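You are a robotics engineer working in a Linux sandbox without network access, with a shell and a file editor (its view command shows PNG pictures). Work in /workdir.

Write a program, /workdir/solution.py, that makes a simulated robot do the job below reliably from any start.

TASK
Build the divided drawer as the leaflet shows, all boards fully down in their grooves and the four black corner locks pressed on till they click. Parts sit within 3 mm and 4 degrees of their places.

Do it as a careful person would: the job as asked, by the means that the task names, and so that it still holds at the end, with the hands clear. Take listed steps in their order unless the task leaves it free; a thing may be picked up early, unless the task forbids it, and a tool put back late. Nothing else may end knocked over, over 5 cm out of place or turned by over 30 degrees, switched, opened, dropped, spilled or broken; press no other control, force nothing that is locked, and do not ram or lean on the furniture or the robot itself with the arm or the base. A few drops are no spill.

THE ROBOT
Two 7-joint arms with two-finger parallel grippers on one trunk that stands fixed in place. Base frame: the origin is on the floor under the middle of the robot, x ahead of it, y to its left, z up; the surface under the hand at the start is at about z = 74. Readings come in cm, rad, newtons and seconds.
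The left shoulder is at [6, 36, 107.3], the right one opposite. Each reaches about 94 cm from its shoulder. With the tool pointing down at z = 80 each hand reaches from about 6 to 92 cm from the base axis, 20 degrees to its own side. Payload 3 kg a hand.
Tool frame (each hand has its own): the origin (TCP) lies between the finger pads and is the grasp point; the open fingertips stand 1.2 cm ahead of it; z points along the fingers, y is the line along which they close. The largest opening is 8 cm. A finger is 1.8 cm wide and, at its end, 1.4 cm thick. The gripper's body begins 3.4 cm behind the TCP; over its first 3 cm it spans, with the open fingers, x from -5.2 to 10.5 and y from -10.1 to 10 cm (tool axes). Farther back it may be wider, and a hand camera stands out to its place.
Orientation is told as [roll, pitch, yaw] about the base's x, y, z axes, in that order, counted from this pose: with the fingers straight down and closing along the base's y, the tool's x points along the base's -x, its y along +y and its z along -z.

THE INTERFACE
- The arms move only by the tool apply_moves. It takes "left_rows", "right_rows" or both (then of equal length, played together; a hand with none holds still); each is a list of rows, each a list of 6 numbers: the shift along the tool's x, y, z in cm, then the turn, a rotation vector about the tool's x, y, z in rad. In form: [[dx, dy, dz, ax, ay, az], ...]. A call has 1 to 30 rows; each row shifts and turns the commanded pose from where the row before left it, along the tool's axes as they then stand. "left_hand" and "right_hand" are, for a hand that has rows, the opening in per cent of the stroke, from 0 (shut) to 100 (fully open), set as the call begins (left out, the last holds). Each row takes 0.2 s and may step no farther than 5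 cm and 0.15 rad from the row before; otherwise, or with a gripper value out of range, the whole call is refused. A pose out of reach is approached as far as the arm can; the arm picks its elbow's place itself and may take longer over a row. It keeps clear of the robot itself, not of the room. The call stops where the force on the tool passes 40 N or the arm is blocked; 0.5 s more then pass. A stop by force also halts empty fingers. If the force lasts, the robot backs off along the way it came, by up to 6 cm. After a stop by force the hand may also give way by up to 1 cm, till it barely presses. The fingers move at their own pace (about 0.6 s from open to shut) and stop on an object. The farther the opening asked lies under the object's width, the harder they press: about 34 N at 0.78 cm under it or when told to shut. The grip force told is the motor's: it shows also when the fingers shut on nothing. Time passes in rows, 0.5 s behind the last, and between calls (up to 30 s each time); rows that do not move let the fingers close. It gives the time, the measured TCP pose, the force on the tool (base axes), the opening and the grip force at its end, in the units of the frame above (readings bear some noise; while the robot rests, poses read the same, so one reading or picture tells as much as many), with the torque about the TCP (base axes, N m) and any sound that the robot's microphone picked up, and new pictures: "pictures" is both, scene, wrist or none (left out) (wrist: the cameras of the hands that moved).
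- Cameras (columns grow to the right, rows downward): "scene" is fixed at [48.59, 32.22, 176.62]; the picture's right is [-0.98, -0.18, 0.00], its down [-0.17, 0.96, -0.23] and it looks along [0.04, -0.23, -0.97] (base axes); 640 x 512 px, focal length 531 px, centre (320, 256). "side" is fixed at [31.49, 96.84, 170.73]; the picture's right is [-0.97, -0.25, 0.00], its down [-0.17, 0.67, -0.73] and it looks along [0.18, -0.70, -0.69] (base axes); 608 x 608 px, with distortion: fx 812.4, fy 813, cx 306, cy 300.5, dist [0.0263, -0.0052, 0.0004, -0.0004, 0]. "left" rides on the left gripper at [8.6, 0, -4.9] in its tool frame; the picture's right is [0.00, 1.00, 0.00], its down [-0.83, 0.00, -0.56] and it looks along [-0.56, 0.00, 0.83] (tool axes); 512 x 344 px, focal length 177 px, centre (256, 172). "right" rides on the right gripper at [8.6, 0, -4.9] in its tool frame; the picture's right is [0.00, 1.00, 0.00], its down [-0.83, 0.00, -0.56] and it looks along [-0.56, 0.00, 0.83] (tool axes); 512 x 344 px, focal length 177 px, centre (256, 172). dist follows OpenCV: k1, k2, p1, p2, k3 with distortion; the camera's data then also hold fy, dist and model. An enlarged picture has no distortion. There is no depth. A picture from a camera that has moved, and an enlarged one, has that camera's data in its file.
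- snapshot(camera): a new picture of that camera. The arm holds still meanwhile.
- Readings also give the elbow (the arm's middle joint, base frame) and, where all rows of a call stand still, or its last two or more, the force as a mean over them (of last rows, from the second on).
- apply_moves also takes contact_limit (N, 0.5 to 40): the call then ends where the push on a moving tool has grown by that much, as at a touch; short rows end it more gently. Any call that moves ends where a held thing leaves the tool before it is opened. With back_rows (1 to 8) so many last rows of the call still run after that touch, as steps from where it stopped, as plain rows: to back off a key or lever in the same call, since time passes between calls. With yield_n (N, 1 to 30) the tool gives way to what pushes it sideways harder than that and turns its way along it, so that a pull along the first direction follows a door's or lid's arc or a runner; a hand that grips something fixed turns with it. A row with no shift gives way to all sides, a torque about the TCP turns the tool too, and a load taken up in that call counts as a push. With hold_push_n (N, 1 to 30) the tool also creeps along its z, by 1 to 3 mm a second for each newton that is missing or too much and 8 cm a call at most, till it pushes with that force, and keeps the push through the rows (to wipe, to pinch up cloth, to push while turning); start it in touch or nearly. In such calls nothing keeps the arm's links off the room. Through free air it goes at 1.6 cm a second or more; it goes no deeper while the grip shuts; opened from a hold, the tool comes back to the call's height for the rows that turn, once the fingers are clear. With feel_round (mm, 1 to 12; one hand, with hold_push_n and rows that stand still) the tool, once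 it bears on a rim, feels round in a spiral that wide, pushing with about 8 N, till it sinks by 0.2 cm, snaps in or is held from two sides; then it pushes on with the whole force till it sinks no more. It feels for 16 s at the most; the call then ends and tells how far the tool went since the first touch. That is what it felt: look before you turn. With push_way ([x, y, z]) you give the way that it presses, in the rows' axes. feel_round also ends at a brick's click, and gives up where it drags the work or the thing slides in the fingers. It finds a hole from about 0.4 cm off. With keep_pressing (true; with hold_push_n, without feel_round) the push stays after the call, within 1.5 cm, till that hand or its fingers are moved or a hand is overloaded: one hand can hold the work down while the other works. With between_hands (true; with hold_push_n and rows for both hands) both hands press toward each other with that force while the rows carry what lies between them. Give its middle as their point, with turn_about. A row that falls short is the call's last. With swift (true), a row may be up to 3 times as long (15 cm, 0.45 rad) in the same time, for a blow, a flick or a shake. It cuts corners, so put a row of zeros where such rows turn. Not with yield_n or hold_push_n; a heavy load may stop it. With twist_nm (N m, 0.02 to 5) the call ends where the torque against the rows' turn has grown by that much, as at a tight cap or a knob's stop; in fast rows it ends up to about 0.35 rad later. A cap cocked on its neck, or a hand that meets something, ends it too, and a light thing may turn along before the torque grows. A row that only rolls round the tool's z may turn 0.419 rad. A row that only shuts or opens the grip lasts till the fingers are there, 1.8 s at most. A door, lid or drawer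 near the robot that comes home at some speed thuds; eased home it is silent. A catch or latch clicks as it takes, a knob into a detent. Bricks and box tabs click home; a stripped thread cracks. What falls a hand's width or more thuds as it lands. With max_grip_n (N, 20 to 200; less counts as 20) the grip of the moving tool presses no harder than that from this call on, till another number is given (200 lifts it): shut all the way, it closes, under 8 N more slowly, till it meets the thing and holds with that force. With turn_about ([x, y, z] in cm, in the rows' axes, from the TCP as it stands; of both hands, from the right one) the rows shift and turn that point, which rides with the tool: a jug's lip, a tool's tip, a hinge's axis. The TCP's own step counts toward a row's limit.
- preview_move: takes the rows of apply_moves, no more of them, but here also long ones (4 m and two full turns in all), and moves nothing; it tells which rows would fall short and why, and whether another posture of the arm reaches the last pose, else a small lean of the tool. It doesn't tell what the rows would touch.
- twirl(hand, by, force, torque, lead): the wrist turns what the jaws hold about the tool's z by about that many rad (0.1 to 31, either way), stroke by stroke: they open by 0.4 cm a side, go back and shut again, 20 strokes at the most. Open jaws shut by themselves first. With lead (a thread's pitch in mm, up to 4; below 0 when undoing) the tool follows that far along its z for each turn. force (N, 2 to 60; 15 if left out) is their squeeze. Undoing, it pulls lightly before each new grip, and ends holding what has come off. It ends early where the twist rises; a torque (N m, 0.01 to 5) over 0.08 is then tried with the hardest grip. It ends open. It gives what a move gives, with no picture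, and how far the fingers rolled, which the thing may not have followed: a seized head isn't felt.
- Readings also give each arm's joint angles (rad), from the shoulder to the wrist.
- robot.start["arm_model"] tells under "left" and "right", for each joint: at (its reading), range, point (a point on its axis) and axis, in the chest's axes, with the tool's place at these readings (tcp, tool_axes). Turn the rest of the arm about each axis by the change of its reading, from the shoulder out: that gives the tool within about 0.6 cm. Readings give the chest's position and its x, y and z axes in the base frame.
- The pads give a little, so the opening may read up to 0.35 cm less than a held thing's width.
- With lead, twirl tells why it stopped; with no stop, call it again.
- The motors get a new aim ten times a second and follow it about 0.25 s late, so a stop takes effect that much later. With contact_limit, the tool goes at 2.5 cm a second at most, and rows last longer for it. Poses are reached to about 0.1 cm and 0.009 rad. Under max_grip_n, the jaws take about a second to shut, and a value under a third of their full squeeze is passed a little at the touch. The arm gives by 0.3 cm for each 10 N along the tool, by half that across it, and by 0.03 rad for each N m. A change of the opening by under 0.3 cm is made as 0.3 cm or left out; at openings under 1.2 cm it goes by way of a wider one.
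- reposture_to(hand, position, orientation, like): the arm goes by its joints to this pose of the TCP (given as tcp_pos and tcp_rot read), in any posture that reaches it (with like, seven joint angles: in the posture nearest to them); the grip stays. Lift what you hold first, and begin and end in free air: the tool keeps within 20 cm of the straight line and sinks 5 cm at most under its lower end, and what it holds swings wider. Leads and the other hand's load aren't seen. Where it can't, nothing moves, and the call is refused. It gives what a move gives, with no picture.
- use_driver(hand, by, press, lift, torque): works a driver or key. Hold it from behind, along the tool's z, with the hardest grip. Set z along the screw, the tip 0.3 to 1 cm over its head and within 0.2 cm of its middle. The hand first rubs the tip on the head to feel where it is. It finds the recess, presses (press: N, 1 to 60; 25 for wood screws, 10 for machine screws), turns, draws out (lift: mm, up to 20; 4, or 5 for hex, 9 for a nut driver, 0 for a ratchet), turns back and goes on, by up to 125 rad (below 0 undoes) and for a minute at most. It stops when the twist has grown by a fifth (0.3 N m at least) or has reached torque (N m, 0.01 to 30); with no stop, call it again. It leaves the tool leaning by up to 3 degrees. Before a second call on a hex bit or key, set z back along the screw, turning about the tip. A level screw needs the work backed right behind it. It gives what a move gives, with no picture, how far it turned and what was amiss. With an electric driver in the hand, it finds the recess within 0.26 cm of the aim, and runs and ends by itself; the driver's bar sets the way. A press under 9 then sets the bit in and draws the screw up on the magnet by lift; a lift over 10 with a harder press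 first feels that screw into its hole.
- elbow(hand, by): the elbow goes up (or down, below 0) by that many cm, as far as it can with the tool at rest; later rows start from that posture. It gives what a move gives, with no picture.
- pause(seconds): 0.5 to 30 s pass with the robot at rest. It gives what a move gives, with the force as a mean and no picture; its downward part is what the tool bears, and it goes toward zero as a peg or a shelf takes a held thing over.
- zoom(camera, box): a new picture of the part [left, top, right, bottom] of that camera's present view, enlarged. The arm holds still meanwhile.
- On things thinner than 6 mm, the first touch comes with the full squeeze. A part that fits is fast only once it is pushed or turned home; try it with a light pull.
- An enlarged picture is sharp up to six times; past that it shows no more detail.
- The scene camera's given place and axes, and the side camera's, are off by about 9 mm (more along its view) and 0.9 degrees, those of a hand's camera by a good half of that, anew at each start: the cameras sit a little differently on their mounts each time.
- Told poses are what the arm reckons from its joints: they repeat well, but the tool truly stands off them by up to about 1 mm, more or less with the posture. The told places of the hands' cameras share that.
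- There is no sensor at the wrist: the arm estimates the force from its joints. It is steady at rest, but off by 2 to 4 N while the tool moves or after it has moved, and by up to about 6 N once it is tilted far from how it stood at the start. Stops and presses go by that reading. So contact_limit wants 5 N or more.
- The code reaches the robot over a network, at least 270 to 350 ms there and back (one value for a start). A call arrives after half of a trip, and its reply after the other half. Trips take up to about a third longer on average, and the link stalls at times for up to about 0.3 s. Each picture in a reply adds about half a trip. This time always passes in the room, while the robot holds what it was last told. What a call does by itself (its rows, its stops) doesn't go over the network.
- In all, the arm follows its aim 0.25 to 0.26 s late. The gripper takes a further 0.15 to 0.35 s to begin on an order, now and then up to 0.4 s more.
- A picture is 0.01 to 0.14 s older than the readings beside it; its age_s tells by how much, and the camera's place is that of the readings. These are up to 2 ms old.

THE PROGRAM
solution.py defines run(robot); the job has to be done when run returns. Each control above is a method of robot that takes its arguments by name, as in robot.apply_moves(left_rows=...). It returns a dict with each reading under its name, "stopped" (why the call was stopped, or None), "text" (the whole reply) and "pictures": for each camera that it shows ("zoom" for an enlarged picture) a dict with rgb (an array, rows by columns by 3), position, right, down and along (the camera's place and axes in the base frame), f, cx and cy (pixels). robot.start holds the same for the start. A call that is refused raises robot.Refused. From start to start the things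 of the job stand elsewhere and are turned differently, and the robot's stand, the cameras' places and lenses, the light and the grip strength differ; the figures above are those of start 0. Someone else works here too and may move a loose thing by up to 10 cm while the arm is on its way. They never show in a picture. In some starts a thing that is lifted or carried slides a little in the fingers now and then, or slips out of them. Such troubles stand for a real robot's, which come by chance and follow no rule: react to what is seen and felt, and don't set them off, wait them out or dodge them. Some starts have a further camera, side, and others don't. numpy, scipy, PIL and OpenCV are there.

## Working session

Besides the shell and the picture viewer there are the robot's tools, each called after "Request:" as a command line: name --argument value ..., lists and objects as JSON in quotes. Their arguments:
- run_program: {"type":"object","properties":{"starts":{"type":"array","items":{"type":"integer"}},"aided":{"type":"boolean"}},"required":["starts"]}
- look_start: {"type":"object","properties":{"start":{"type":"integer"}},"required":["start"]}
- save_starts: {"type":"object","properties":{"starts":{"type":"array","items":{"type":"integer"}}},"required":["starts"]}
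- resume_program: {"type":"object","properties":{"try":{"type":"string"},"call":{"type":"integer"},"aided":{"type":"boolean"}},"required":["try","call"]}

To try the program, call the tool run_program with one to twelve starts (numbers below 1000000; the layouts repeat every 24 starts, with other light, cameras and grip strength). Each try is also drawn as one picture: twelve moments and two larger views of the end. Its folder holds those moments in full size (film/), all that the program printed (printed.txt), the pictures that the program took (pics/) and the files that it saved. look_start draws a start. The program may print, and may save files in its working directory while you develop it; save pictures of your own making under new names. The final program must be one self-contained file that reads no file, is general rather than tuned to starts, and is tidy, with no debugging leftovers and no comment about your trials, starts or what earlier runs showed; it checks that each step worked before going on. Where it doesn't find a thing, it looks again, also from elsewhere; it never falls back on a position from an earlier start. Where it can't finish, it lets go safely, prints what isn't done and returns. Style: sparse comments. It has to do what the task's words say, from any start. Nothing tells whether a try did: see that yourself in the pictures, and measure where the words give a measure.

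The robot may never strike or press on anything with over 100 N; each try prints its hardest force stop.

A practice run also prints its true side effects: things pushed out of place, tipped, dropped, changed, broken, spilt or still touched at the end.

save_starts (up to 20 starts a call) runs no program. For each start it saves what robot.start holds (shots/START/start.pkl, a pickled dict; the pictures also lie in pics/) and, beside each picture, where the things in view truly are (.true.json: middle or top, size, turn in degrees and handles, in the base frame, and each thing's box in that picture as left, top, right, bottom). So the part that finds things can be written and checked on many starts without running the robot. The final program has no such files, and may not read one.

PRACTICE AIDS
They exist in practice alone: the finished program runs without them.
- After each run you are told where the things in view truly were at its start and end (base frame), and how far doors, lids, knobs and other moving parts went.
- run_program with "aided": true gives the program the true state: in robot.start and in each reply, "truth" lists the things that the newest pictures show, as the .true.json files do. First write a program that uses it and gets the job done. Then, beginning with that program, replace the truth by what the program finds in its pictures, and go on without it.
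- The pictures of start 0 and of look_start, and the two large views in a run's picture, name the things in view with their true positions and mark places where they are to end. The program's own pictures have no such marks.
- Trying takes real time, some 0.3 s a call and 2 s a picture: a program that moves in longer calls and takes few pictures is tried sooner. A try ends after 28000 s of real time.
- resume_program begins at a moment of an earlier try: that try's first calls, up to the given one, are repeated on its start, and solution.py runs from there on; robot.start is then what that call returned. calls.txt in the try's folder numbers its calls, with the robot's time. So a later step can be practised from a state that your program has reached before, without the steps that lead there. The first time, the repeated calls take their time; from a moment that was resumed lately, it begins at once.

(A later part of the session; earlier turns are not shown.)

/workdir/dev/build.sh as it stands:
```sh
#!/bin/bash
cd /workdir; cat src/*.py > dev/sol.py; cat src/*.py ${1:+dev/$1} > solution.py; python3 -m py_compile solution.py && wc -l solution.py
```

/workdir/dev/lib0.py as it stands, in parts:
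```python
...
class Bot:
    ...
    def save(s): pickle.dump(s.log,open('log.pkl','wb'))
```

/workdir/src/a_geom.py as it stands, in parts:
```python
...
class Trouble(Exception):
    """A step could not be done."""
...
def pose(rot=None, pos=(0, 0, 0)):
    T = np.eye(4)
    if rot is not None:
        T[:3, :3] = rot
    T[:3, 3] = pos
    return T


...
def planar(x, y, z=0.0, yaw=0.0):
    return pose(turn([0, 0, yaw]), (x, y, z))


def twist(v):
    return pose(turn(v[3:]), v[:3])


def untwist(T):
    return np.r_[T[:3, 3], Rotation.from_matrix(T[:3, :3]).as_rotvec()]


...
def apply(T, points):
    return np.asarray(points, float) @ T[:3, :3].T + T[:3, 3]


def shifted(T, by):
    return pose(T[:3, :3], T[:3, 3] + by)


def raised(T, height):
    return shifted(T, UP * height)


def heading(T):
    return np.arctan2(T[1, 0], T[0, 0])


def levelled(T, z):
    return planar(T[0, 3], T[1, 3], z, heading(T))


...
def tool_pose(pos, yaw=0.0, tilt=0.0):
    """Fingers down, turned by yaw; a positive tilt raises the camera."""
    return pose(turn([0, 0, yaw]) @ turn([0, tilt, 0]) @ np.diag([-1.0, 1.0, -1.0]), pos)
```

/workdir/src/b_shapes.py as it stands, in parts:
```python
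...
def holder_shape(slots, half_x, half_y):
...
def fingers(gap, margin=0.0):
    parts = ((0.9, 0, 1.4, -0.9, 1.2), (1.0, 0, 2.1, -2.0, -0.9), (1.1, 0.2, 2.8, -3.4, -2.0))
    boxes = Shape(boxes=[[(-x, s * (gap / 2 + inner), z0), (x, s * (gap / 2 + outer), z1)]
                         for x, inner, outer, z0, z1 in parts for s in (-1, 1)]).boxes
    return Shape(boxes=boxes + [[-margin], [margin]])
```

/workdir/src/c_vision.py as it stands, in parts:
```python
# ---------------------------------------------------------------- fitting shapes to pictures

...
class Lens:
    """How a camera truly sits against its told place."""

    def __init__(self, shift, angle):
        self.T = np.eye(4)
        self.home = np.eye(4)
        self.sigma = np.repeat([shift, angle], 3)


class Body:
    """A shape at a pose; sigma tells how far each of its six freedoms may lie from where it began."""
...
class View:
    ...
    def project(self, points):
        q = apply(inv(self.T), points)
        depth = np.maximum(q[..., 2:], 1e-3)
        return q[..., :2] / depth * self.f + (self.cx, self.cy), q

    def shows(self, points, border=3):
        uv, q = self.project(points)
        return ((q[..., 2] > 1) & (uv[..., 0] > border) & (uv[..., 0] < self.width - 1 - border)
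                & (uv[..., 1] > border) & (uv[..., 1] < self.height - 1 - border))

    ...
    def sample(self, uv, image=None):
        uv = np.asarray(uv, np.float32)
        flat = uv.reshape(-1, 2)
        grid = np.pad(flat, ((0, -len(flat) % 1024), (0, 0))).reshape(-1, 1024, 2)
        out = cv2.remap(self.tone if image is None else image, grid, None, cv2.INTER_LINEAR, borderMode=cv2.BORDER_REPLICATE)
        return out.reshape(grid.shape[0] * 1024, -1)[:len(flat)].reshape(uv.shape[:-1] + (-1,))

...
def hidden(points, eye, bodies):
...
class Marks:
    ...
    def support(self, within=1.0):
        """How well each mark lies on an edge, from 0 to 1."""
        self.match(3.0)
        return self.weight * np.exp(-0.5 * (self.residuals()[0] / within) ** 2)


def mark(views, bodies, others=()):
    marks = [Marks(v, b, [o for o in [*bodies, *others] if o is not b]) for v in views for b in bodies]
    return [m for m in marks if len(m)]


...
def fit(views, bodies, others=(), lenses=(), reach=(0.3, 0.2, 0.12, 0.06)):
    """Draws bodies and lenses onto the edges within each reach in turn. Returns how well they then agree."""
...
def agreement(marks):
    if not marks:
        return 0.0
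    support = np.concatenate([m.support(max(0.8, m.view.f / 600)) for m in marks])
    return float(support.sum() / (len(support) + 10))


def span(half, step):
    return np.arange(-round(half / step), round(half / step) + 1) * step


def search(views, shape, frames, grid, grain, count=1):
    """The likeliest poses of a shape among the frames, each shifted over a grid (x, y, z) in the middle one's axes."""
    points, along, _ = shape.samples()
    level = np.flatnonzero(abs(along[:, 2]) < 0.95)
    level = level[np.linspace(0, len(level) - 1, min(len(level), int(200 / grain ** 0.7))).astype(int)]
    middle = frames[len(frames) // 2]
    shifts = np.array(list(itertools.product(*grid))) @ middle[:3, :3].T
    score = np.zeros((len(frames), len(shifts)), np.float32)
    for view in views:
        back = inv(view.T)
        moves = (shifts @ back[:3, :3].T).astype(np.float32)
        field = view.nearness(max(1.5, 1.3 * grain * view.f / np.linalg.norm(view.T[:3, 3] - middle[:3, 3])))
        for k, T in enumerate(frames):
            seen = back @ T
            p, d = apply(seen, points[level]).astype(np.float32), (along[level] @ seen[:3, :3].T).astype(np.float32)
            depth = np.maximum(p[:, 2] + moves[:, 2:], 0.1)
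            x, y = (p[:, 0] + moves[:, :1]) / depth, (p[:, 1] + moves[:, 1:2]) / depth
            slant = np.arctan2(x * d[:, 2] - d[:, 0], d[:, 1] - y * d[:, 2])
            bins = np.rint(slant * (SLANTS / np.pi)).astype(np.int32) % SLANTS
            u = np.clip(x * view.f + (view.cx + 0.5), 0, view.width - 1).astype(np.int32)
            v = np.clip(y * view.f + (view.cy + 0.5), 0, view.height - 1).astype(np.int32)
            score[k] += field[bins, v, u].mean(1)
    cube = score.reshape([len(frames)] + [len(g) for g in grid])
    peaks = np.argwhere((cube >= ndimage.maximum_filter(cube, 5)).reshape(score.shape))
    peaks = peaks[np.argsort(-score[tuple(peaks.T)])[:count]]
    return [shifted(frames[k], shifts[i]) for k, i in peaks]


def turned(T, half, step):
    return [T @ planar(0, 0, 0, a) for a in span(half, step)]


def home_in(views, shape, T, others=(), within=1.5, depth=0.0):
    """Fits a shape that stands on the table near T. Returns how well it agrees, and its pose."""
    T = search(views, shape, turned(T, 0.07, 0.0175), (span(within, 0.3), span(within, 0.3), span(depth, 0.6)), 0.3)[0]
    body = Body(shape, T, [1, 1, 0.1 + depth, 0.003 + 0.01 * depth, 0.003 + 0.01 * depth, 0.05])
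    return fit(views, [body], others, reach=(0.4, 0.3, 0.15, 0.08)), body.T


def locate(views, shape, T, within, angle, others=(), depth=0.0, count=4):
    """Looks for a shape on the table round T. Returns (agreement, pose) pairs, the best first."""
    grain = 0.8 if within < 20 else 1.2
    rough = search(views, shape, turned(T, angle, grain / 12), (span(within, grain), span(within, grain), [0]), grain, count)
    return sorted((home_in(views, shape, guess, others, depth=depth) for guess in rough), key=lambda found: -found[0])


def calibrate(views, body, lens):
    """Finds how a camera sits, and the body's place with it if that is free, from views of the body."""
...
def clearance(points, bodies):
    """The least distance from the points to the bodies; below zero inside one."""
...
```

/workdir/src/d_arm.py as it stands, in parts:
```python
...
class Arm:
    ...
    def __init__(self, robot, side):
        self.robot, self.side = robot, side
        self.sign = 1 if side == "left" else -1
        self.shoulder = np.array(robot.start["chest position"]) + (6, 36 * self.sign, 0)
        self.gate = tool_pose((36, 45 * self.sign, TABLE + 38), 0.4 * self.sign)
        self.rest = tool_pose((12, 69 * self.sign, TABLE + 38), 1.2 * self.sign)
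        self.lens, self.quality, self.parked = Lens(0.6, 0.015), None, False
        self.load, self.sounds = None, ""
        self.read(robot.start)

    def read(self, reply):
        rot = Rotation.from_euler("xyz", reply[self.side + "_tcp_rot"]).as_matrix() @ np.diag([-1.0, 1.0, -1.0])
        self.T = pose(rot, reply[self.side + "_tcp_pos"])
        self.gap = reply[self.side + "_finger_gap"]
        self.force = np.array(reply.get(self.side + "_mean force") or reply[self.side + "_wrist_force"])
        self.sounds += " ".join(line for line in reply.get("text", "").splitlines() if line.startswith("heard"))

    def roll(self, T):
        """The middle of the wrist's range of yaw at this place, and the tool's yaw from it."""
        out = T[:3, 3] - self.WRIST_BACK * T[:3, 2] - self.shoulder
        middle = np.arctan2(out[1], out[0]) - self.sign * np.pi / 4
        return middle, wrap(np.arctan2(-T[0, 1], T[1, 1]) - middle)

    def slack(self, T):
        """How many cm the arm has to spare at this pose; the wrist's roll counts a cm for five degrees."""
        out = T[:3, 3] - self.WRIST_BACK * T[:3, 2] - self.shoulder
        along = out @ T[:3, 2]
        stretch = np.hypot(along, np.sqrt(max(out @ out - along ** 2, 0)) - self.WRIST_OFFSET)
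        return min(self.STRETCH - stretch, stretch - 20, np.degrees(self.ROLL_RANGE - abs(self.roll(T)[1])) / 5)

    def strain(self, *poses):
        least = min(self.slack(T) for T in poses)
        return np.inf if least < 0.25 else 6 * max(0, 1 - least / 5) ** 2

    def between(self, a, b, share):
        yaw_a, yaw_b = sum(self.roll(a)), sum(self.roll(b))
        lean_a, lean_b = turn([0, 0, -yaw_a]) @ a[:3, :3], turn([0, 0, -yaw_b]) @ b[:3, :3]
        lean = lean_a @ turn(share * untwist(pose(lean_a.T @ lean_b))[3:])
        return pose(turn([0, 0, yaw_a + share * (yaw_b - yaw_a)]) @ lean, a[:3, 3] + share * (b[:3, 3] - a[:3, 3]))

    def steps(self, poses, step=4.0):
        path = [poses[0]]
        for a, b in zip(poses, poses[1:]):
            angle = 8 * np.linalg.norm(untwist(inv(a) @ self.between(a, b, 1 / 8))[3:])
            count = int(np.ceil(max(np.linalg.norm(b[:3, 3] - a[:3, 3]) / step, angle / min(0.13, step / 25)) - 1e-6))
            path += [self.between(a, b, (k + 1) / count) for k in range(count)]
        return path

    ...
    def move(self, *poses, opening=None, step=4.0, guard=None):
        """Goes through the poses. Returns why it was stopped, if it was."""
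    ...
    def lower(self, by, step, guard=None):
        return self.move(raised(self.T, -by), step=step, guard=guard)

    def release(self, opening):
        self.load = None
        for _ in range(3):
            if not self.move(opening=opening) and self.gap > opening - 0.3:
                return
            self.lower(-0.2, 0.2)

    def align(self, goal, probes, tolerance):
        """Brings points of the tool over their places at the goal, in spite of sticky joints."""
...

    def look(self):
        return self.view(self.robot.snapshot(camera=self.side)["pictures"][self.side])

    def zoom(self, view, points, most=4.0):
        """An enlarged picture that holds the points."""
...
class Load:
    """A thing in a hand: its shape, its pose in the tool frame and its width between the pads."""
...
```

```bash
cd /workdir; python3 - <<'E'
s=open('src/d_arm.py').read()
s=s.replace('''        self.read(robot.start)

''','''        self.read(robot.start)
        self.eye = View(robot.start["pictures"][side], self.lens)
        self.eye.told = inv(self.T) @ self.eye.told

''',1)
s=s.replace('''    def look(self):''','''    def sees(self, T, points):
        """The share of the points that the camera would show, clear of the fingers, with the tool at T."""
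        local = apply(inv(T), points)
        return (self.eye.shows(local, 8) & (self.eye.project(local)[0][:, 1] < 0.72 * self.eye.height)).mean()

    def skin(self, opening=None):
        parts = [PALM.skin(), fingers(self.gap if opening is None else opening).skin()]
        return np.concatenate(parts + ([apply(self.load.T, self.load.shape.skin())] if self.load else []))

    def look(self):''')
open('src/d_arm.py','w').write(s)
E
cat > src/e_bench.py <<'E'
# ---------------------------------------------------------------- the work place

class Stand:
    """The drawer or a holder, with the boards that stand in it as (kind, pose in its frame)."""

    def __init__(self, name, bare, boards=()):
        self.name, self.bare, self.T, self.sigma = name, bare, None, None
        self.stock(boards)

    def stock(self, boards):
        self.boards = list(boards)
        self.shape = self.without(None)

    def without(self, board):
        return sum((b[0].shape.at(b[1]) for b in self.boards if b is not board), self.bare)


def corners(body):
    boxes = body.shape.boxes
    return apply(body.T, list(itertools.product(*zip(boxes[:, 0].min(0), boxes[:, 1].max(0)))))


def apart(a, b, points):
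    return np.linalg.norm(apply(a, points) - apply(b, points), axis=-1).max()


class Bench:
    CRUISE = TABLE + STUD_TOP + 1.6

    def __init__(self, robot):
        self.robot = robot
        self.arms = [Arm(robot, "left"), Arm(robot, "right")]
        self.lens = Lens(1.0, 0.02)
        self.drawer = Stand("drawer", BASE)
        self.holders = [Stand("holder", holder_shape(*h), [(kind, planar(0, y, SHELF)) for kind, y in h[0]]) for h in HOLDERS]
        self.leaflets, self.locks, self.locked = [], [], []
        self.table_colour = None

    def stands(self, but=None):
        return [s for s in [self.drawer, *self.holders] if s.T is not None and s is not but]

    def things(self, but=None):
        return self.stands(but) + self.leaflets + [lock for lock in self.locks if lock is not but]

    # moving about

    def route(self, arm, start, goal, skin):
        """A way over the parts and round the leaflets, with the room that it leaves."""
        a, b = (raised(T, max(0, self.CRUISE - apply(T, skin)[:, 2].min())) for T in (start, goal))
        middle = arm.between(a, b, 0.5)
        inward = (arm.shoulder - middle[:3, 3]) * (1, 1, 0)

        def room(poses):
            return min(min(arm.slack(T), clearance(apply(T, skin), self.leaflets)) for T in poses)

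        wanted, best = min(2.0, room([a, b]) - 0.2), None
        for pull, rise in ((0, 0), (6, 0), (12, 0), (18, 0), (12, 12)):
            back = pull * inward / np.linalg.norm(inward) + rise * UP
            way = [a, *(shifted(arm.between(a, b, share), back) for share in (0.2, 0.8) if pull), b]
            left = room(arm.steps(way, 3.0))
            if best is None or left > best[0]:
                best = left, way + [goal]
            if left >= wanted:
                break
        return best

    def travel(self, arm, goal, opening=None):
        self.use(arm)
        for _ in range(3):
            way = self.route(arm, arm.T, goal, arm.skin())[1]
            stopped = arm.move(*way, opening=opening, step=3.0 if arm.load else 4.0)
            if apart(arm.T, goal, np.eye(3) * 10) < 0.8:
                return
            if stopped:
                arm.lower(-3, 1.0)
        raise Trouble(f"the {arm.side} hand doesn't get to its place")

    def park(self, arm):
        if not arm.parked:
            way = self.route(arm, arm.T, arm.gate, arm.skin())[1]
            arm.move(raised(way[0], 3), *way[1:], arm.rest)
            arm.parked = True

    def use(self, arm):
        """Gives this arm the room to work in."""
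        for other in self.arms:
            if other is not arm:
                self.park(other)
        if arm.parked:
            arm.parked = False
            arm.move(arm.gate)

    def vantages(self, arm, points, heights, tilts):
        """Tool poses from which the camera shows the points, as (cost, pose), the best first."""
        centre, found = np.mean(points, axis=0), []
        inward = (arm.shoulder - centre) * (1, 1, 0)
        for yaw, tilt, height, pull in itertools.product(np.arange(18) * np.pi / 9, tilts, heights, range(0, 41, 5)):
            eye = tool_pose((0, 0, 0), yaw, tilt) @ arm.eye.T
            ray = eye[:3, :3] @ (0, -0.3, 1)
            T = tool_pose(centre + ray * height / ray[2] - eye[:3, 3] + pull * inward / np.linalg.norm(inward), yaw, tilt)
            cost = arm.strain(T) + 0.06 * pull + 8 * (1 - arm.sees(T, points))
            if cost < 9:
                found.append((cost, T))
        return sorted(found, key=lambda f: f[0])

    def first_free(self, arm, choices):
        skin = arm.skin()
        for _, T in choices:
            points = apply(T, skin)
            if points[:, 2].min() > self.CRUISE and clearance(points, self.leaflets) > 2.5:
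                return T
        return None

    def overlook(self, arm, points, height=40):
        """A picture of the points from well above, or None if this hand can't get one."""
        here = sum(arm.roll(arm.T))
        choices = [(cost + 0.2 * abs(sum(arm.roll(T)) - here), T) for cost, T in self.vantages(arm, points, [height], (0.1, 0.45))]
        T = self.first_free(arm, sorted(choices, key=lambda f: f[0]))
        if T is None:
            return None
        self.travel(arm, T)
        return arm.look()

    def nearest_arms(self, point):
        return sorted(self.arms, key=lambda arm: np.linalg.norm(arm.shoulder - point))

    def scene(self):
        return View(self.robot.snapshot(camera="scene")["pictures"]["scene"], self.lens)

    def clear_scene(self):
        for arm in self.arms:
            self.park(arm)
        return self.scene()

    # finding the parts

    def ready(self, arm):
        """Learns how a hand's camera sits, by looking at the drawer from several sides."""
        self.use(arm)
        if arm.quality is not None:
            return []
        for _ in range(2):
            views, points = [], corners(self.drawer)
            for k, quarter in enumerate((0, 1, -1, -2) if arm.sign < 0 else (-1, -2, 0, 1)):
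                choices = self.vantages(arm, points, ((30,), (22,))[k % 2], ((0.0, 0.2), (0.35,))[k // 2])
                T = self.first_free(arm, [(cost + 0.3 * abs(arm.roll(T)[1] - (quarter + 0.5) * 1.4), T) for cost, T in choices
                                          if abs(arm.roll(T)[1] - (quarter + 0.5) * 1.4) < 0.6])
                if T is not None:
                    self.travel(arm, T)
                    views.append(arm.look())
            if len(views) < 2:
                raise Trouble(f"the {arm.side} hand can't look at the drawer")
            guesses = [self.drawer.T]
            if not self.drawer.boards:
                guesses.append(self.drawer.T @ planar(2.4, 0, 0, np.pi))
            results = []
            for guess in guesses:
                arm.lens.T, body = np.eye(4), Body(self.drawer.shape, guess, [3, 3, 0.1, 0.002, 0.002, 0.1])
                results.append((calibrate(views, body, arm.lens), arm.lens.T, body.T))
            quality, arm.lens.T, T = max(results, key=lambda r: r[0])
            singly = [home_in([view], self.drawer.shape, T)[0] for view in views]
            if quality > 0.4 and quality > 0.9 * np.mean(singly):
                arm.quality, self.drawer.T = quality, T
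                return views
            arm.lens.T = np.eye(4)
            self.find(self.drawer)
        raise Trouble(f"the {arm.side} camera doesn't show the drawer clearly")

    def wide_views(self):
        """Pictures of the whole table, first by the fixed camera, then by the hands."""
        yield self.clear_scene()
        for arm in self.arms:
            for x, y in ((58, 10), (55, 45)):
                view = self.overlook(arm, np.array([[x, arm.sign * y, TABLE]]), 48)
                if view is not None:
                    yield view

    def find(self, stand, views=()):
        """Looks for a stand all over the table."""
        others = self.stands(stand)
        for seen in itertools.chain([views] if views else [], ([view] for view in self.wide_views())):
            rough = all(np.allclose(view.lens.T, np.eye(4)) for view in seen)
            found = locate(seen[:3], stand.shape, planar(62, 0, TABLE), (38, 78), np.pi, others, 3.0 * rough, 8)
            found = [f for f in found if clearance(apply(f[1], stand.shape.skin()), others) > -0.5]
            if found and not rough:
                found = [home_in(seen, stand.shape, T @ planar(0, 0, 0, a), others) for _, T in found[:2] for a in (0, np.pi)]
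            if found and max(f[0] for f in found) > 0.45:
                stand.T = levelled(max(found, key=lambda f: f[0])[1], TABLE)
                return
        raise Trouble(f"the {stand.name} isn't to be seen")

    def find_leaflets(self, views):
        for score, T in locate(views[:3], LEAFLET, planar(75, 0, TABLE), (50, 100), np.pi, self.stands(), 0.0, 10):
            body = Body(LEAFLET, T)
            sheet = apply(T, [(-9.6 + 0.578 * z, y, z + 0.7) for z in range(2, 25, 3) for y in range(-19, 20, 3)])
            colours = np.concatenate([v.sample(v.project(sheet[v.shows(sheet)])[0], v.rgb) / self.table(v)
                                      for v in views if v.shows(sheet).any()] or [np.zeros((1, 3))])
            white = (colours.min(1) > 1.1).mean()
            if score > 0.3 and white > 0.4 and clearance(apply(T, LEAFLET.skin()), self.things()) > -0.5:
                self.leaflets.append(body)

    def table(self, view):
        """The table's colour in a picture, taken round the drawer."""
        spots = apply(self.drawer.T, [(x, y, 0) for x in (-20, -18, -16, 15.5, 17) for y in range(-36, 30, 3)])
        spots = spots[view.shows(spots)]
        spots = spots[~hidden(spots, view.T[:3, 3], self.things() + view.blockers)]
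        if len(spots) > 10:
            self.table_colour = np.median(view.sample(view.project(spots)[0], view.rgb), axis=0) + 1.0
        return np.full(3, 140.0) if self.table_colour is None else self.table_colour

    def survey(self):
        for arm in self.arms:
            arm.move(shifted(arm.T, (-8, 0, max(0, TABLE + 38 - arm.T[2, 3]))))
        scene = self.clear_scene()
        self.find(self.drawer, [scene])
        self.find_leaflets([scene])
        views = self.ready(self.nearest_arms(self.drawer.T[:3, 3])[0])
        if calibrate([scene], Body(BASE, self.drawer.T), self.lens) > 0.4:
            views.insert(0, scene)
        for holder in self.holders:
            self.find(holder, views)
        fit([scene], [Body(s.shape, s.T) for s in self.stands()], lenses=[self.lens], reach=(0.6, 0.4, 0.3, 0.2))
        self.leaflets = []
        self.find_leaflets(views)

    def track(self, arm, stand, views):
        """Updates a stand's place from a hand's pictures, or looks for it anew. Tells whether it was about where known."""
        others = self.stands(stand) + ([Body(arm.load.shape, arm.T @ arm.load.T)] if arm.load else [])
        score, T = home_in(views, stand.shape, stand.T, others, within=0.6)
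        if score < 0.9 * arm.quality:
            elsewhere = locate(views[:1], stand.shape, stand.T, (11, 11), 0.5, others, count=3)
            for _, guess in elsewhere[:2]:
                other = home_in(views, stand.shape, guess, others, within=0.6)
                if other[0] > score + 0.04:
                    score, T = other
        stayed = apart(T, stand.T, [(10, 0, 0), (-10, 0, 0)]) < 1.0
        if score > 0.6 * arm.quality and stayed:
            stand.T = T
            return True
        view = self.overlook(arm, corners(stand), 34)
        others = self.stands(stand) + ([Body(arm.load.shape, arm.T @ arm.load.T)] if arm.load else [])
        found = locate([view], stand.shape, stand.T, (14, 14), 0.8, others) if view else []
        if found and found[0][0] > 0.7 * arm.quality:
            stand.T = found[0][1]
        else:
            self.find(stand)
        return False


E
cat > src/f_boards.py <<'E'
# ---------------------------------------------------------------- boards

GRIP_DEPTH, FINGER_ROOM = 0.6, 1.3
HOVER = STUD_TOP + 0.5


def board_hold(kind, end, offset, tilt):
    """The tool in a board's frame; offset counts from the board's middle toward the camera."""
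    return planar(0, 0, 0, end) @ tool_pose((-offset, 0, kind.height - GRIP_DEPTH), 0, tilt)


def board_plans(bench, kind, seat):
    """The ways to bring a board of this kind to its seat, as (cost, arm, holder, board, hold, seat), the easiest first."""
    plans = []
    for holder, arm in itertools.product(bench.holders, bench.arms):
        for board in (b for b in holder.boards if b[0] is kind):
            for end, offset, tilt in itertools.product((0, np.pi), kind.holds, (0.33, 0.45, 0.15, -0.2)):
                hold = board_hold(kind, end, offset, tilt)
                pick = holder.T @ board[1] @ hold
                for place in [seat, seat @ planar(0, 0, 0, np.pi)][:1 + kind.reversible]:
                    put = bench.drawer.T @ place @ hold
                    cost = (arm.strain(pick, raised(pick, 8)) + arm.strain(put, raised(put, 8))
                            + 1.2 * kind.holds.index(offset) + 2 * abs(tilt - 0.33) + 0.5 * arm.parked + (arm.quality is None)
                            + 0.1 * abs(sum(arm.roll(pick)) - sum(arm.roll(put))) + 0.01 * apart(pick, put, (0, 0, 0)))
                    if np.isfinite(cost):
                        plans.append((cost, arm, holder, board, hold, place))
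    return sorted(plans, key=lambda plan: plan[0])


def choose_board(bench, kind, seat):
    hand = fingers(kind.thickness + FINGER_ROOM).skin()
    for _, arm, holder, board, hold, place in board_plans(bench, kind, seat):
        pick, put = holder.T @ board[1] @ hold, bench.drawer.T @ place @ hold
        rest = bench.things(holder) + [Body(holder.without(board), holder.T)]
        if min(min(clearance(apply(T, PALM.skin()), bench.things() + [Body(kind.shape, T @ inv(hold))]) - 0.2,
                   clearance(apply(T, hand), rest)) for T in (pick, put)) < 0.1:
            continue
        skin = np.r_[PALM.skin(), apply(inv(hold), kind.shape.skin())]
        if bench.route(arm, pick, put, skin)[0] > 0.1:
            return arm, holder, board, hold, place
    raise Trouble(f"no hand can bring the {kind.name} to its place")


def take_board(bench, kind, seat):
    """Draws a board out of its holder. Returns the arm and the seat as the board will stand in it."""
    opening = kind.thickness + FINGER_ROOM
    for _ in range(8):
        arm, holder, board, hold, place = choose_board(bench, kind, seat)
        bench.ready(arm)
        bench.travel(arm, raised(holder.T @ board[1] @ hold, 7), opening)
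        views = [arm.look()]
        if not bench.track(arm, holder, views):
            continue
        body = Body(kind.shape, holder.T @ board[1], [0.3, 0.1, 0.05, 0.01, 0.002, 0.005])
        fit(views, [body], [Body(holder.without(board), holder.T)], reach=(0.3, 0.2, 0.12, 0.06))
        pick = levelled(body.T, body.T[2, 3]) @ hold
        arm.move(raised(pick, 3.0), step=2.0)
        arm.align(raised(pick, 3.0), [(0, 0, 0), (8, 0, 0)], 0.08)
        if not arm.lower(arm.T[2, 3] - pick[2, 3], 0.5, guard=9):
            arm.move(opening=0)
            if abs(arm.gap - kind.thickness + 0.12) < 0.3:
                held = inv(arm.T) @ body.T
                held = twist([0, -held[1, 3], 0, 0, 0, 0]) @ pose(inv(hold)[:3, :3], held[:3, 3])
                arm.load = Load(kind.shape, held, kind.thickness)
                holder.stock(b for b in holder.boards if b is not board)
                arm.lower(-2.5, 0.8)
                return arm, place
            arm.release(opening)
        arm.lower(-6, 2.0)
    raise Trouble(f"the {kind.name} can't be gripped")


def gauge_board(arm, views):
    """Measures how a board sits in the fingers. Returns how far it has moved in them."""
    load = arm.load
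    frames = [arm.T @ twist([0, 0, 0, 0, a, 0]) @ load.T for a in span(0.3, 0.025)]
    guesses = search(views[:1], load.shape, frames, (span(2.1, 0.15), [0], span(1.2, 0.15)), 0.15, 2)
    best = None
    for bonus, guess in zip((0.04, 0, 0), [arm.T @ load.T] + guesses):
        body = Body(load.shape, guess, [0.3, 0.1, 0.12, 0.003, 0.02, 0.005])
        score = fit(views, [body], reach=(0.25, 0.2, 0.12, 0.08, 0.05, 0.04)) + bonus
        if best is None or score > best[0]:
            best = score, inv(arm.T) @ body.T
    before, load.T = load.T, best[1]
    return apart(before, load.T, [(13, 0, 0), (-13, 0, 0)])


def close_views(arm, kind):
    view = arm.look()
    top = apply(arm.T @ arm.load.T, [(x, 0, kind.height) for x in np.linspace(-kind.length / 2, kind.length / 2, 60)])
    top = top[view.shows(top) & (apply(inv(arm.T), top)[:, 0] > 1.2)]
    return [view, arm.zoom(view, top, 2.5)] if len(top) else [view]


def insert_board(bench, arm, kind, seat):
    drawer = bench.drawer
    for _ in range(10):
        rise = HOVER - seat[2, 3]
        bench.travel(arm, raised(drawer.T @ seat @ inv(arm.load.T), rise))
        views = close_views(arm, kind)
        gauge_board(arm, views)
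        if not bench.track(arm, drawer, views):
            continue
        goal = levelled(drawer.T, drawer.T[2, 3]) @ seat @ inv(arm.load.T)
        ends = apply(arm.load.T, [(kind.length / 2, 0, 0), (-kind.length / 2, 0, 0)])
        if apart(arm.T, raised(goal, rise), ends) > 1.0:
            continue
        arm.align(raised(goal, rise), ends, 0.03)
        stopped = arm.lower(HOVER - RIM + 1.1, 0.3, guard=7)
        if not stopped and gauge_board(arm, close_views(arm, kind)) < 0.35:
            depth = arm.T[2, 3] - goal[2, 3]
            arm.lower(depth + 0.6, 0.4, guard=9)
            if arm.T[2, 3] - goal[2, 3] < 0.25:
                arm.lower(-0.1, 0.2)
                arm.release(kind.thickness + FINGER_ROOM)
                arm.lower(-6.5, 1.5)
                return
        arm.lower(arm.T[2, 3] - goal[2, 3] - rise - 1.0, 1.0)
    raise Trouble(f"the {kind.name} doesn't go into its grooves")


def build(bench, kind, seat):
    arm, place = take_board(bench, kind, seat)
    insert_board(bench, arm, kind, place)
    bench.drawer.stock(bench.drawer.boards + [(kind, seat)])


E
cat > src/h_run.py <<'E'
def run(robot):
    bench = Bench(robot)
    try:
        bench.survey()
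        for kind, seat in SEATS:
            build(bench, kind, seat)
    except Trouble as trouble:
        print("Not done:", trouble)
    for arm in bench.arms:
        bench.park(arm)
E
python3 - <<'E'
s=open('/workdir/src/c_vision.py').read()
s=s.replace('''    grain = 0.8 if within < 20 else 1.2
    rough = search(views, shape, turned(T, angle, grain / 12), (span(within, grain), span(within, grain), [0]), grain, count)''','''    grain = 0.8 if max(within) < 20 else 1.2
    rough = search(views, shape, turned(T, angle, grain / 12), (span(within[0], grain), span(within[1], grain), [0]), grain, count)''')
s=s.replace('''    middle = frames[len(frames) // 2]''','''    middle = frames[len(frames) // 2]''')
open('/workdir/src/c_vision.py','w').write(s)
E
cat > dev/hook.py <<'E'


# ======================= dev hooks
import pickle, time, traceback, functools
from PIL import Image
np.set_printoptions(precision=3, suppress=True, linewidth=200)
_LOG = []; _N = [0]; _B = [None]; _T0 = time.process_time(); _CALLS = [0]
def _p(*a): print(f'[{_CALLS[0]} {time.process_time()-_T0:.0f}]', *a)
def _xy(T): return f'({T[0,3]:.2f},{T[1,3]:.2f},{T[2,3]:.2f},{np.degrees(heading(T)):.2f})'
def _draw(view, bodies, k=1):
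    im = np.ascontiguousarray(cv2.resize(view.rgb, None, fx=k, fy=k, interpolation=cv2.INTER_CUBIC))
    for m in mark([view], bodies):
        uv = m.place()[0]; s = m.support(max(0.8, view.f / 600))
        for p, w in zip(uv, s):
            cv2.circle(im, (int(round((p[0] + .5) * k * 16 - 8)), int(round((p[1] + .5) * k * 16 - 8))), 16, (0, 255, 0) if w > .4 else (255, 0, 0), -1, cv2.LINE_AA, 4)
    return im
def _save(tag, views, bodies):
    ims = [_draw(v, bodies) for v in views]; h = max(i.shape[0] for i in ims)
    Image.fromarray(np.hstack([np.pad(i, ((0, h - i.shape[0]), (0, 0), (0, 0))) for i in ims])).save(f'd{_N[0]:03d}_{tag}.jpg', quality=88)
    _p('pic', _N[0], tag); _N[0] += 1
def _wrap(owner, name, after=None, before=None):
    f = owner[name] if isinstance(owner, dict) else getattr(owner, name)
    def g(*a, **k):
        pre = before(*a, **k) if before else None
        r = f(*a, **k)
        if after:
            try: after(r, pre, *a, **k)
            except Exception: traceback.print_exc()
        return r
    if isinstance(owner, dict): owner[name] = g
    else: setattr(owner, name, g)
_G = globals()
class _Rob:
    def __init__(s, r): s.r = r; s.start = r.start; s.Refused = r.Refused
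    def __getattr__(s, n):
        def f(**k):
            _CALLS[0] += 1
            r = getattr(s.r, n)(**k)
            for c, p in (r.get('pictures') or {}).items():
                _LOG.append(dict(p, cam=k.get('camera', c), call=_CALLS[0], tool={a.side: (a.T.copy(), a.gap, a.lens.T.copy(), a.load and a.load.T.copy()) for a in _B[0].arms},
                                 stands=[x.T for x in [_B[0].drawer, *_B[0].holders]], slens=_B[0].lens.T.copy()))
            h = [l for l in r.get('text', '').splitlines() if l.startswith('heard')]
            if r.get('stopped') or h: _p('  !', n, r.get('stopped'), h, {x: r[x] for x in r if 'wrist_force' in x and x.split('_')[0] + '_rows' in k})
            return r
        return f
_wrap(Bench, '__init__', lambda r, p, s, robot: _B.__setitem__(0, s))
def _held(arm): return [Body(arm.load.shape, arm.T @ arm.load.T)] if arm.load else []
_wrap(Bench, 'find', lambda r, p, s, st, views=(): _p('find', st.name, _xy(st.T)))
_wrap(Bench, 'find_leaflets', lambda r, p, s, v: (_p('leaflets', [_xy(b.T) for b in s.leaflets]), _save('survey', v[:3], s.things())))
_wrap(Bench, 'ready', lambda r, p, s, arm: r and (_p('ready', arm.side, len(r), round(arm.quality, 2), untwist(arm.lens.T), _xy(s.drawer.T)), _save('cal', r, s.stands())))
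def _tr(r, p, s, arm, st, views):
    _p('track', st.name, r, untwist(inv(p) @ st.T), round(agreement(mark(views, [st], _held(arm) + s.stands(st))) / arm.quality, 2)); _save('track', views, s.stands() + _held(arm))
_wrap(Bench, 'track', _tr, lambda s, arm, st, views: st.T.copy())
_wrap(Arm, 'align', lambda r, p, s, goal, probes, tol: _p('align', round(r, 3), _CALLS[0] - p, 'slack', round(s.slack(s.T), 1)), lambda *a: _CALLS[0])
_wrap(Arm, 'lower', lambda r, p, s, by, step, guard=None: guard and _p('lower', round(by, 2), 'went', (s.T[:3, 3] - p[:3, 3]), 'z', s.T[2, 3], 'F', s.force, 'gap', s.gap), lambda s, *a, **k: s.T.copy())
_wrap(_G, 'choose_board', lambda r, p, b, kind, seat: _p('PLAN', kind.name, r[0].side, 'holder', b.holders.index(r[1]), 'slot', r[2][1][1, 3], 'hold', r[3][:3, 3], 'tilt', round(float(np.arcsin(r[3][2, 0])), 2), 'camx', round(r[3][0, 0]),
      'slack', round(r[0].slack(r[1].T @ r[2][1] @ r[3]), 1), round(r[0].slack(b.drawer.T @ r[4] @ r[3]), 1)))
def _ga(r, p, arm, views):
    _p('gauge', round(r, 3), untwist(inv(p) @ arm.load.T), round(agreement(mark(views, _held(arm))), 2), 'gap', arm.gap)
    if r > .3: _save('gauge', views, _held(arm))
_wrap(_G, 'gauge_board', _ga, lambda arm, views: arm.load.T.copy())
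if 'HOOKS' in _G: pass
_run = run
def run(robot):
    try: _run(_Rob(robot))
    except Exception: traceback.print_exc(file=__import__('sys').stdout)
    pickle.dump(_LOG, open('log.pkl', 'wb'))
    _p('END')
E
dev/build.sh hook.py
```

```text
1144 solution.py
```

Request:
run_program --starts '[0]' --aided true

```text
start 0: the program ran to its end; ended at 268 s after 134 calls; force stops 0; side effects: wj front is still touched; picture: runs/012_start0/film.png
truly, at the start (base frame, cm): drawer front middle [51.5, 36.0, 77.6], turned 180.0 degrees; drawer back middle [51.5, 30.4, 77.2], turned 180.0 degrees; long divider middle [51.5, 26.7, 76.8], turned 0.0 degrees; long divider middle [51.5, 23.3, 76.8], turned 0.0 degrees; long divider middle [51.3, -15.5, 76.8], turned 6.0 degrees; short divider middle [51.7, -19.0, 76.8], turned 6.0 degrees; short divider middle [52.0, -22.5, 76.8], turned 6.0 degrees; short divider middle [52.4, -25.9, 76.8], turned 6.0 degrees; corner lock middle [35.9, -21.5, 74.6], turned 112.0 degrees; corner lock middle [69.2, -13.1, 74.6], turned 16.0 degrees; corner lock middle [60.4, -32.3, 74.6], turned -37.0 degrees; corner lock middle [71.3, -28.9, 74.6], turned -132.0 degrees; wide board holder middle [51.5, 29.2, 74.9], turned -90.0 degrees; narrow board holder middle [51.9, -20.7, 74.9], turned -84.0 degrees; blue valve middle [63.0, -38.5, 76.7], turned -90.0 degrees; drawer base middle [53.3, 3.6, 77.4], turned -90.0 degrees
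truly, at the end (base frame, cm): drawer front middle [14.9, 73.6, 110.5], turned 69.0 degrees; drawer back middle [51.5, 30.4, 77.2], turned -180.0 degrees; long divider middle [51.5, 26.7, 76.8], turned 0.0 degrees; long divider middle [51.5, 23.3, 76.8], turned 0.0 degrees; long divider middle [51.3, -15.5, 76.8], turned 6.0 degrees; short divider middle [51.7, -19.0, 76.8], turned 6.0 degrees; short divider middle [52.0, -22.5, 76.8], turned 6.0 degrees; short divider middle [52.4, -25.9, 76.8], turned 6.0 degrees; corner lock middle [35.9, -21.5, 74.6], turned 112.0 degrees; corner lock middle [69.2, -13.1, 74.6], turned 16.0 degrees; corner lock middle [60.4, -32.3, 74.6], turned -37.0 degrees; corner lock middle [71.3, -28.9, 74.6], turned -132.0 degrees
truly, parts that move: jack crank turns from 0 (shut) to 5400 (open) degrees: -0 at the start, -0 to -0 on the way, -0 at the end
 ] 0.98
[76 36] pic 11 track
[79 36] align 0.035 3 slack 18.4
[80 36]   ! apply_moves stopped in row 6 (left hand): the force on the tool changed by as much as was asked; the commanded pose now lies on the row's line, as far along as the tool got [] {'left_wrist_force': [1.0, 0.2, -3.1]}
[80 36] lower 2.3 went [ 0.02 -0.01 -1.26] z 85.9 F [ 1.   0.2 -3.1] gap 1.79
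[84 36] gauge 0.096 [ 0.003  0.01  -0.01   0.    -0.007  0.001] 0.67 gap 1.79
[84 36] track drawer True [-0.02  -0.03  -0.011 -0.     0.    -0.   ] 0.98
[84 37] pic 12 track
[94 37] align 0.076 10 slack 18.4
[95 37]   ! apply_moves stopped in row 6 (left hand): the force on the tool changed by as much as was asked; the commanded pose now lies on the row's line, as far along as the tool got [] {'left_wrist_force': [0.5, -0.6, -2.5]}
[95 37] lower 2.3 went [ 0.01  0.05 -1.17] z 85.89 F [ 0.5 -0.6 -2.5] gap 1.79
[99 37] gauge 0.083 [ 0.057  0.015 -0.015  0.001 -0.003  0.001] 0.67 gap 1.79
[99 37] track drawer True [-0.002  0.027 -0.003  0.     0.     0.   ] 0.97
[99 37] pic 13 track
[109 37] align 0.117 10 slack 18.3
[110 37]   ! apply_moves stopped in row 6 (left hand): the force on the tool changed by as much as was asked; the commanded pose now lies on the row's line, as far along as the tool got [] {'left_wrist_force': [0.4, 0.0, -2.4]}
[110 37] lower 2.3 went [-0.02  0.05 -1.22] z 85.91 F [ 0.4  0.  -2.4] gap 1.79
[114 37] gauge 0.066 [ 0.033 -0.009  0.003  0.001 -0.004 -0.   ] 0.67 gap 1.79
[114 38] track drawer True [ 0.016  0.004  0.01  -0.    -0.     0.   ] 0.97
[114 38] pic 14 track
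[124 38] align 0.069 10 slack 18.4
[125 38]   ! apply_moves stopped in row 7 (left hand): the force on the tool changed by as much as was asked; the commanded pose now lies on the row's line, as far along as the tool got [] {'left_wrist_force': [0.0, 0.7, -2.5]}
[125 38] lower 2.3 went [ 0.    0.02 -1.16] z 85.91 F [ 0.   0.7 -2.5] gap 1.79
[129 38] gauge 0.08 [-0.011 -0.006 -0.058  0.001 -0.002 -0.001] 0.68 gap 1.79
[129 38] track drawer True [-0.004 -0.009 -0.013  0.     0.001  0.   ] 0.98
[129 38] pic 15 track
[131 38] align 0.013 2 slack 18.2
[132 38]   ! apply_moves stopped in row 7 (left hand): the force on the tool changed by as much as was asked; the commanded pose now lies on the row's line, as far along as the tool got [] {'left_wrist_force': [-0.4, -0.2, -1.3]}
[132 38] lower 2.3 went [ 0.04 -0.01 -1.26] z 85.88 F [-0.4 -0.2 -1.3] gap 1.79
Not done: the front doesn't go into its grooves
[134 38] END
```

```bash
cd /workdir; head -50 runs/012_start0/printed.txt | cut -c1-220; ls runs/012_start0
```

```text
[5 4] find drawer (53.13,4.43,74.00,0.09)
[5 8] leaflets ['(86.76,3.84,74.02,-11.04)']
[5 8] pic 0 survey
[14 10] ready left 4 0.59 [ 0.172  0.219  0.347 -0.    -0.009  0.004] (52.54,3.61,74.02,0.25)
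[14 10] pic 1 cal
[14 17] find holder (51.44,29.25,74.00,0.24)
[14 23] find holder (52.01,-20.76,74.00,6.33)
[14 33] leaflets ['(85.86,3.35,74.06,-9.27)']
[14 33] pic 2 survey
[14 33] PLAN front left holder 0 slot 5.85 hold [ 4.9 -0.   5.6] tilt 0.33 camx 1 slack 6.1 20.5
[16 33] track holder True [ 0.131 -0.008  0.089 -0.001 -0.002 -0.   ] 1.02
[16 33] pic 3 track
[17 33] align 0.067 0 slack 6.1
[18 33] lower 3.04 went [ 0.03  0.   -3.  ] z 80.22 F [-0.02 -0.22 -0.09] gap 3.14
[23 33] gauge 0.124 [ 0.107  0.046 -0.006  0.    -0.003  0.   ] 0.66 gap 1.79
[23 33] track drawer True [ 0.006  0.074  0.124 -0.001 -0.002  0.001] 1.02
[23 33] pic 4 track
[26 33] align 0.027 3 slack 20.1
[27 33]   ! apply_moves stopped in row 7 (left hand): the force on the tool changed by as much as was asked; the commanded pose now lies on the row's line, as far along as the tool got [] {'left_wrist_force': [-0.7, -0.4
[27 33] lower 2.3 went [ 0.05  0.09 -1.24] z 85.93 F [-0.7 -0.4 -3.5] gap 1.79
[31 34] gauge 0.419 [ 0.07   0.019 -0.167  0.    -0.019  0.003] 0.67 gap 1.79
[31 34] pic 5 gauge
[31 34] track drawer True [-0.022 -0.018  0.015 -0.001 -0.     0.   ] 1.04
[31 34] pic 6 track
[41 34] align 0.122 10 slack 19.6
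[42 34]   ! apply_moves stopped in row 8 (left hand): the force on the tool changed by as much as was asked; the commanded pose now lies on the row's line, as far along as the tool got [] {'left_wrist_force': [-0.4, -1.7
[42 34] lower 2.3 went [ 0.   -0.02 -1.67] z 85.58 F [-0.4 -1.7 -2.7] gap 1.79
[46 34] gauge 1.271 [ 0.43  -0.035 -0.305  0.001 -0.068  0.   ] 0.67 gap 1.79
[46 34] pic 7 gauge
[46 34] track drawer True [-0.011  0.115  0.015  0.001 -0.    -0.005] 1.03
[46 34] pic 8 track
[49 35] gauge 0.056 [-0.033  0.012 -0.007  0.    -0.003  0.   ] 0.67 gap 1.79
[49 35] track drawer True [ 0.049 -0.012 -0.054 -0.001 -0.001 -0.001] 1.0
[49 35] pic 9 track
[59 35] align 0.072 10 slack 18.5
[60 35]   ! apply_moves stopped in row 7 (left hand): the force on the tool changed by as much as was asked; the commanded pose now lies on the row's line, as far along as the tool got [] {'left_wrist_force': [-1.5, -0.5
[60 35] lower 2.3 went [ 0.    0.06 -1.35] z 85.92 F [-1.5 -0.5 -2.2] gap 1.79
[64 35] gauge 0.068 [ 0.022 -0.013  0.063  0.     0.    -0.   ] 0.68 gap 1.79
[64 35] track drawer True [ 0.012  0.011 -0.024  0.    -0.001  0.   ] 0.98
[64 35] pic 10 track
[71 35] align 0.051 7 slack 18.6
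[72 35]   ! apply_moves stopped in row 7 (left hand): the force on the tool changed by as much as was asked; the commanded pose now lies on the row's line, as far along as the tool got [] {'left_wrist_force': [-0.3, -0.2
[72 35] lower 2.3 went [-0.01  0.07 -1.25] z 85.94 F [-0.3 -0.2 -3.1] gap 1.79
[76 36] gauge 0.107 [ 0.061 -0.022 -0.023  0.    -0.005  0.   ] 0.67 gap 1.79
[76 36] track drawer True [ 0.018  0.006 -0.004 -0.001 -0.    -0.   ] 0.98
[76 36] pic 11 track
[79 36] align 0.035 3 slack 18.4
[80 36]   ! apply_moves stopped in row 6 (left hand): the force on the tool changed by as much as was asked; the commanded pose now lies on the row's line, as far along as the tool got [] {'left_wrist_force': [1.0, 0.2, 
[80 36] lower 2.3 went [ 0.02 -0.01 -1.26] z 85.9 F [ 1.   0.2 -3.1] gap 1.79
[84 36] gauge 0.096 [ 0.003  0.01  -0.01   0.    -0.007  0.001] 0.67 gap 1.79
calls.txt
d000_survey.jpg
d001_cal.jpg
d002_survey.jpg
d003_track.jpg
d004_track.jpg
d005_gauge.jpg
d006_track.jpg
d007_gauge.jpg
d008_track.jpg
d009_track.jpg
d010_track.jpg
d011_track.jpg
d012_track.jpg
d013_track.jpg
d014_track.jpg
d015_track.jpg
film
film.png
log.pkl
pics
printed.txt
solution.py
```

```bash
cd /workdir; cat > dev/show.py <<'E'
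import sys,glob
from PIL import Image
ims=[Image.open(glob.glob(f'{sys.argv[1]}/d{int(i):03d}_*')[0]) for i in sys.argv[2].split(',')]
k=float(sys.argv[3]) if len(sys.argv)>3 else 1
W=max(i.width for i in ims); cols=max(1,int(1600/k)//W); rows=[ims[i:i+cols] for i in range(0,len(ims),cols)]
im=Image.new('RGB',(W*min(cols,len(ims)),sum(max(i.height for i in r) for r in rows))); y=0
for r in rows:
    for j,i in enumerate(r): im.paste(i,(j*W,y))
    y+=max(i.height for i in r)
im.resize((int(im.width*k),int(im.height*k)),Image.LANCZOS).save('pics/a.png')
E
python3 dev/show.py runs/012_start0 4,8 1.6
```

```text
(no output)
```

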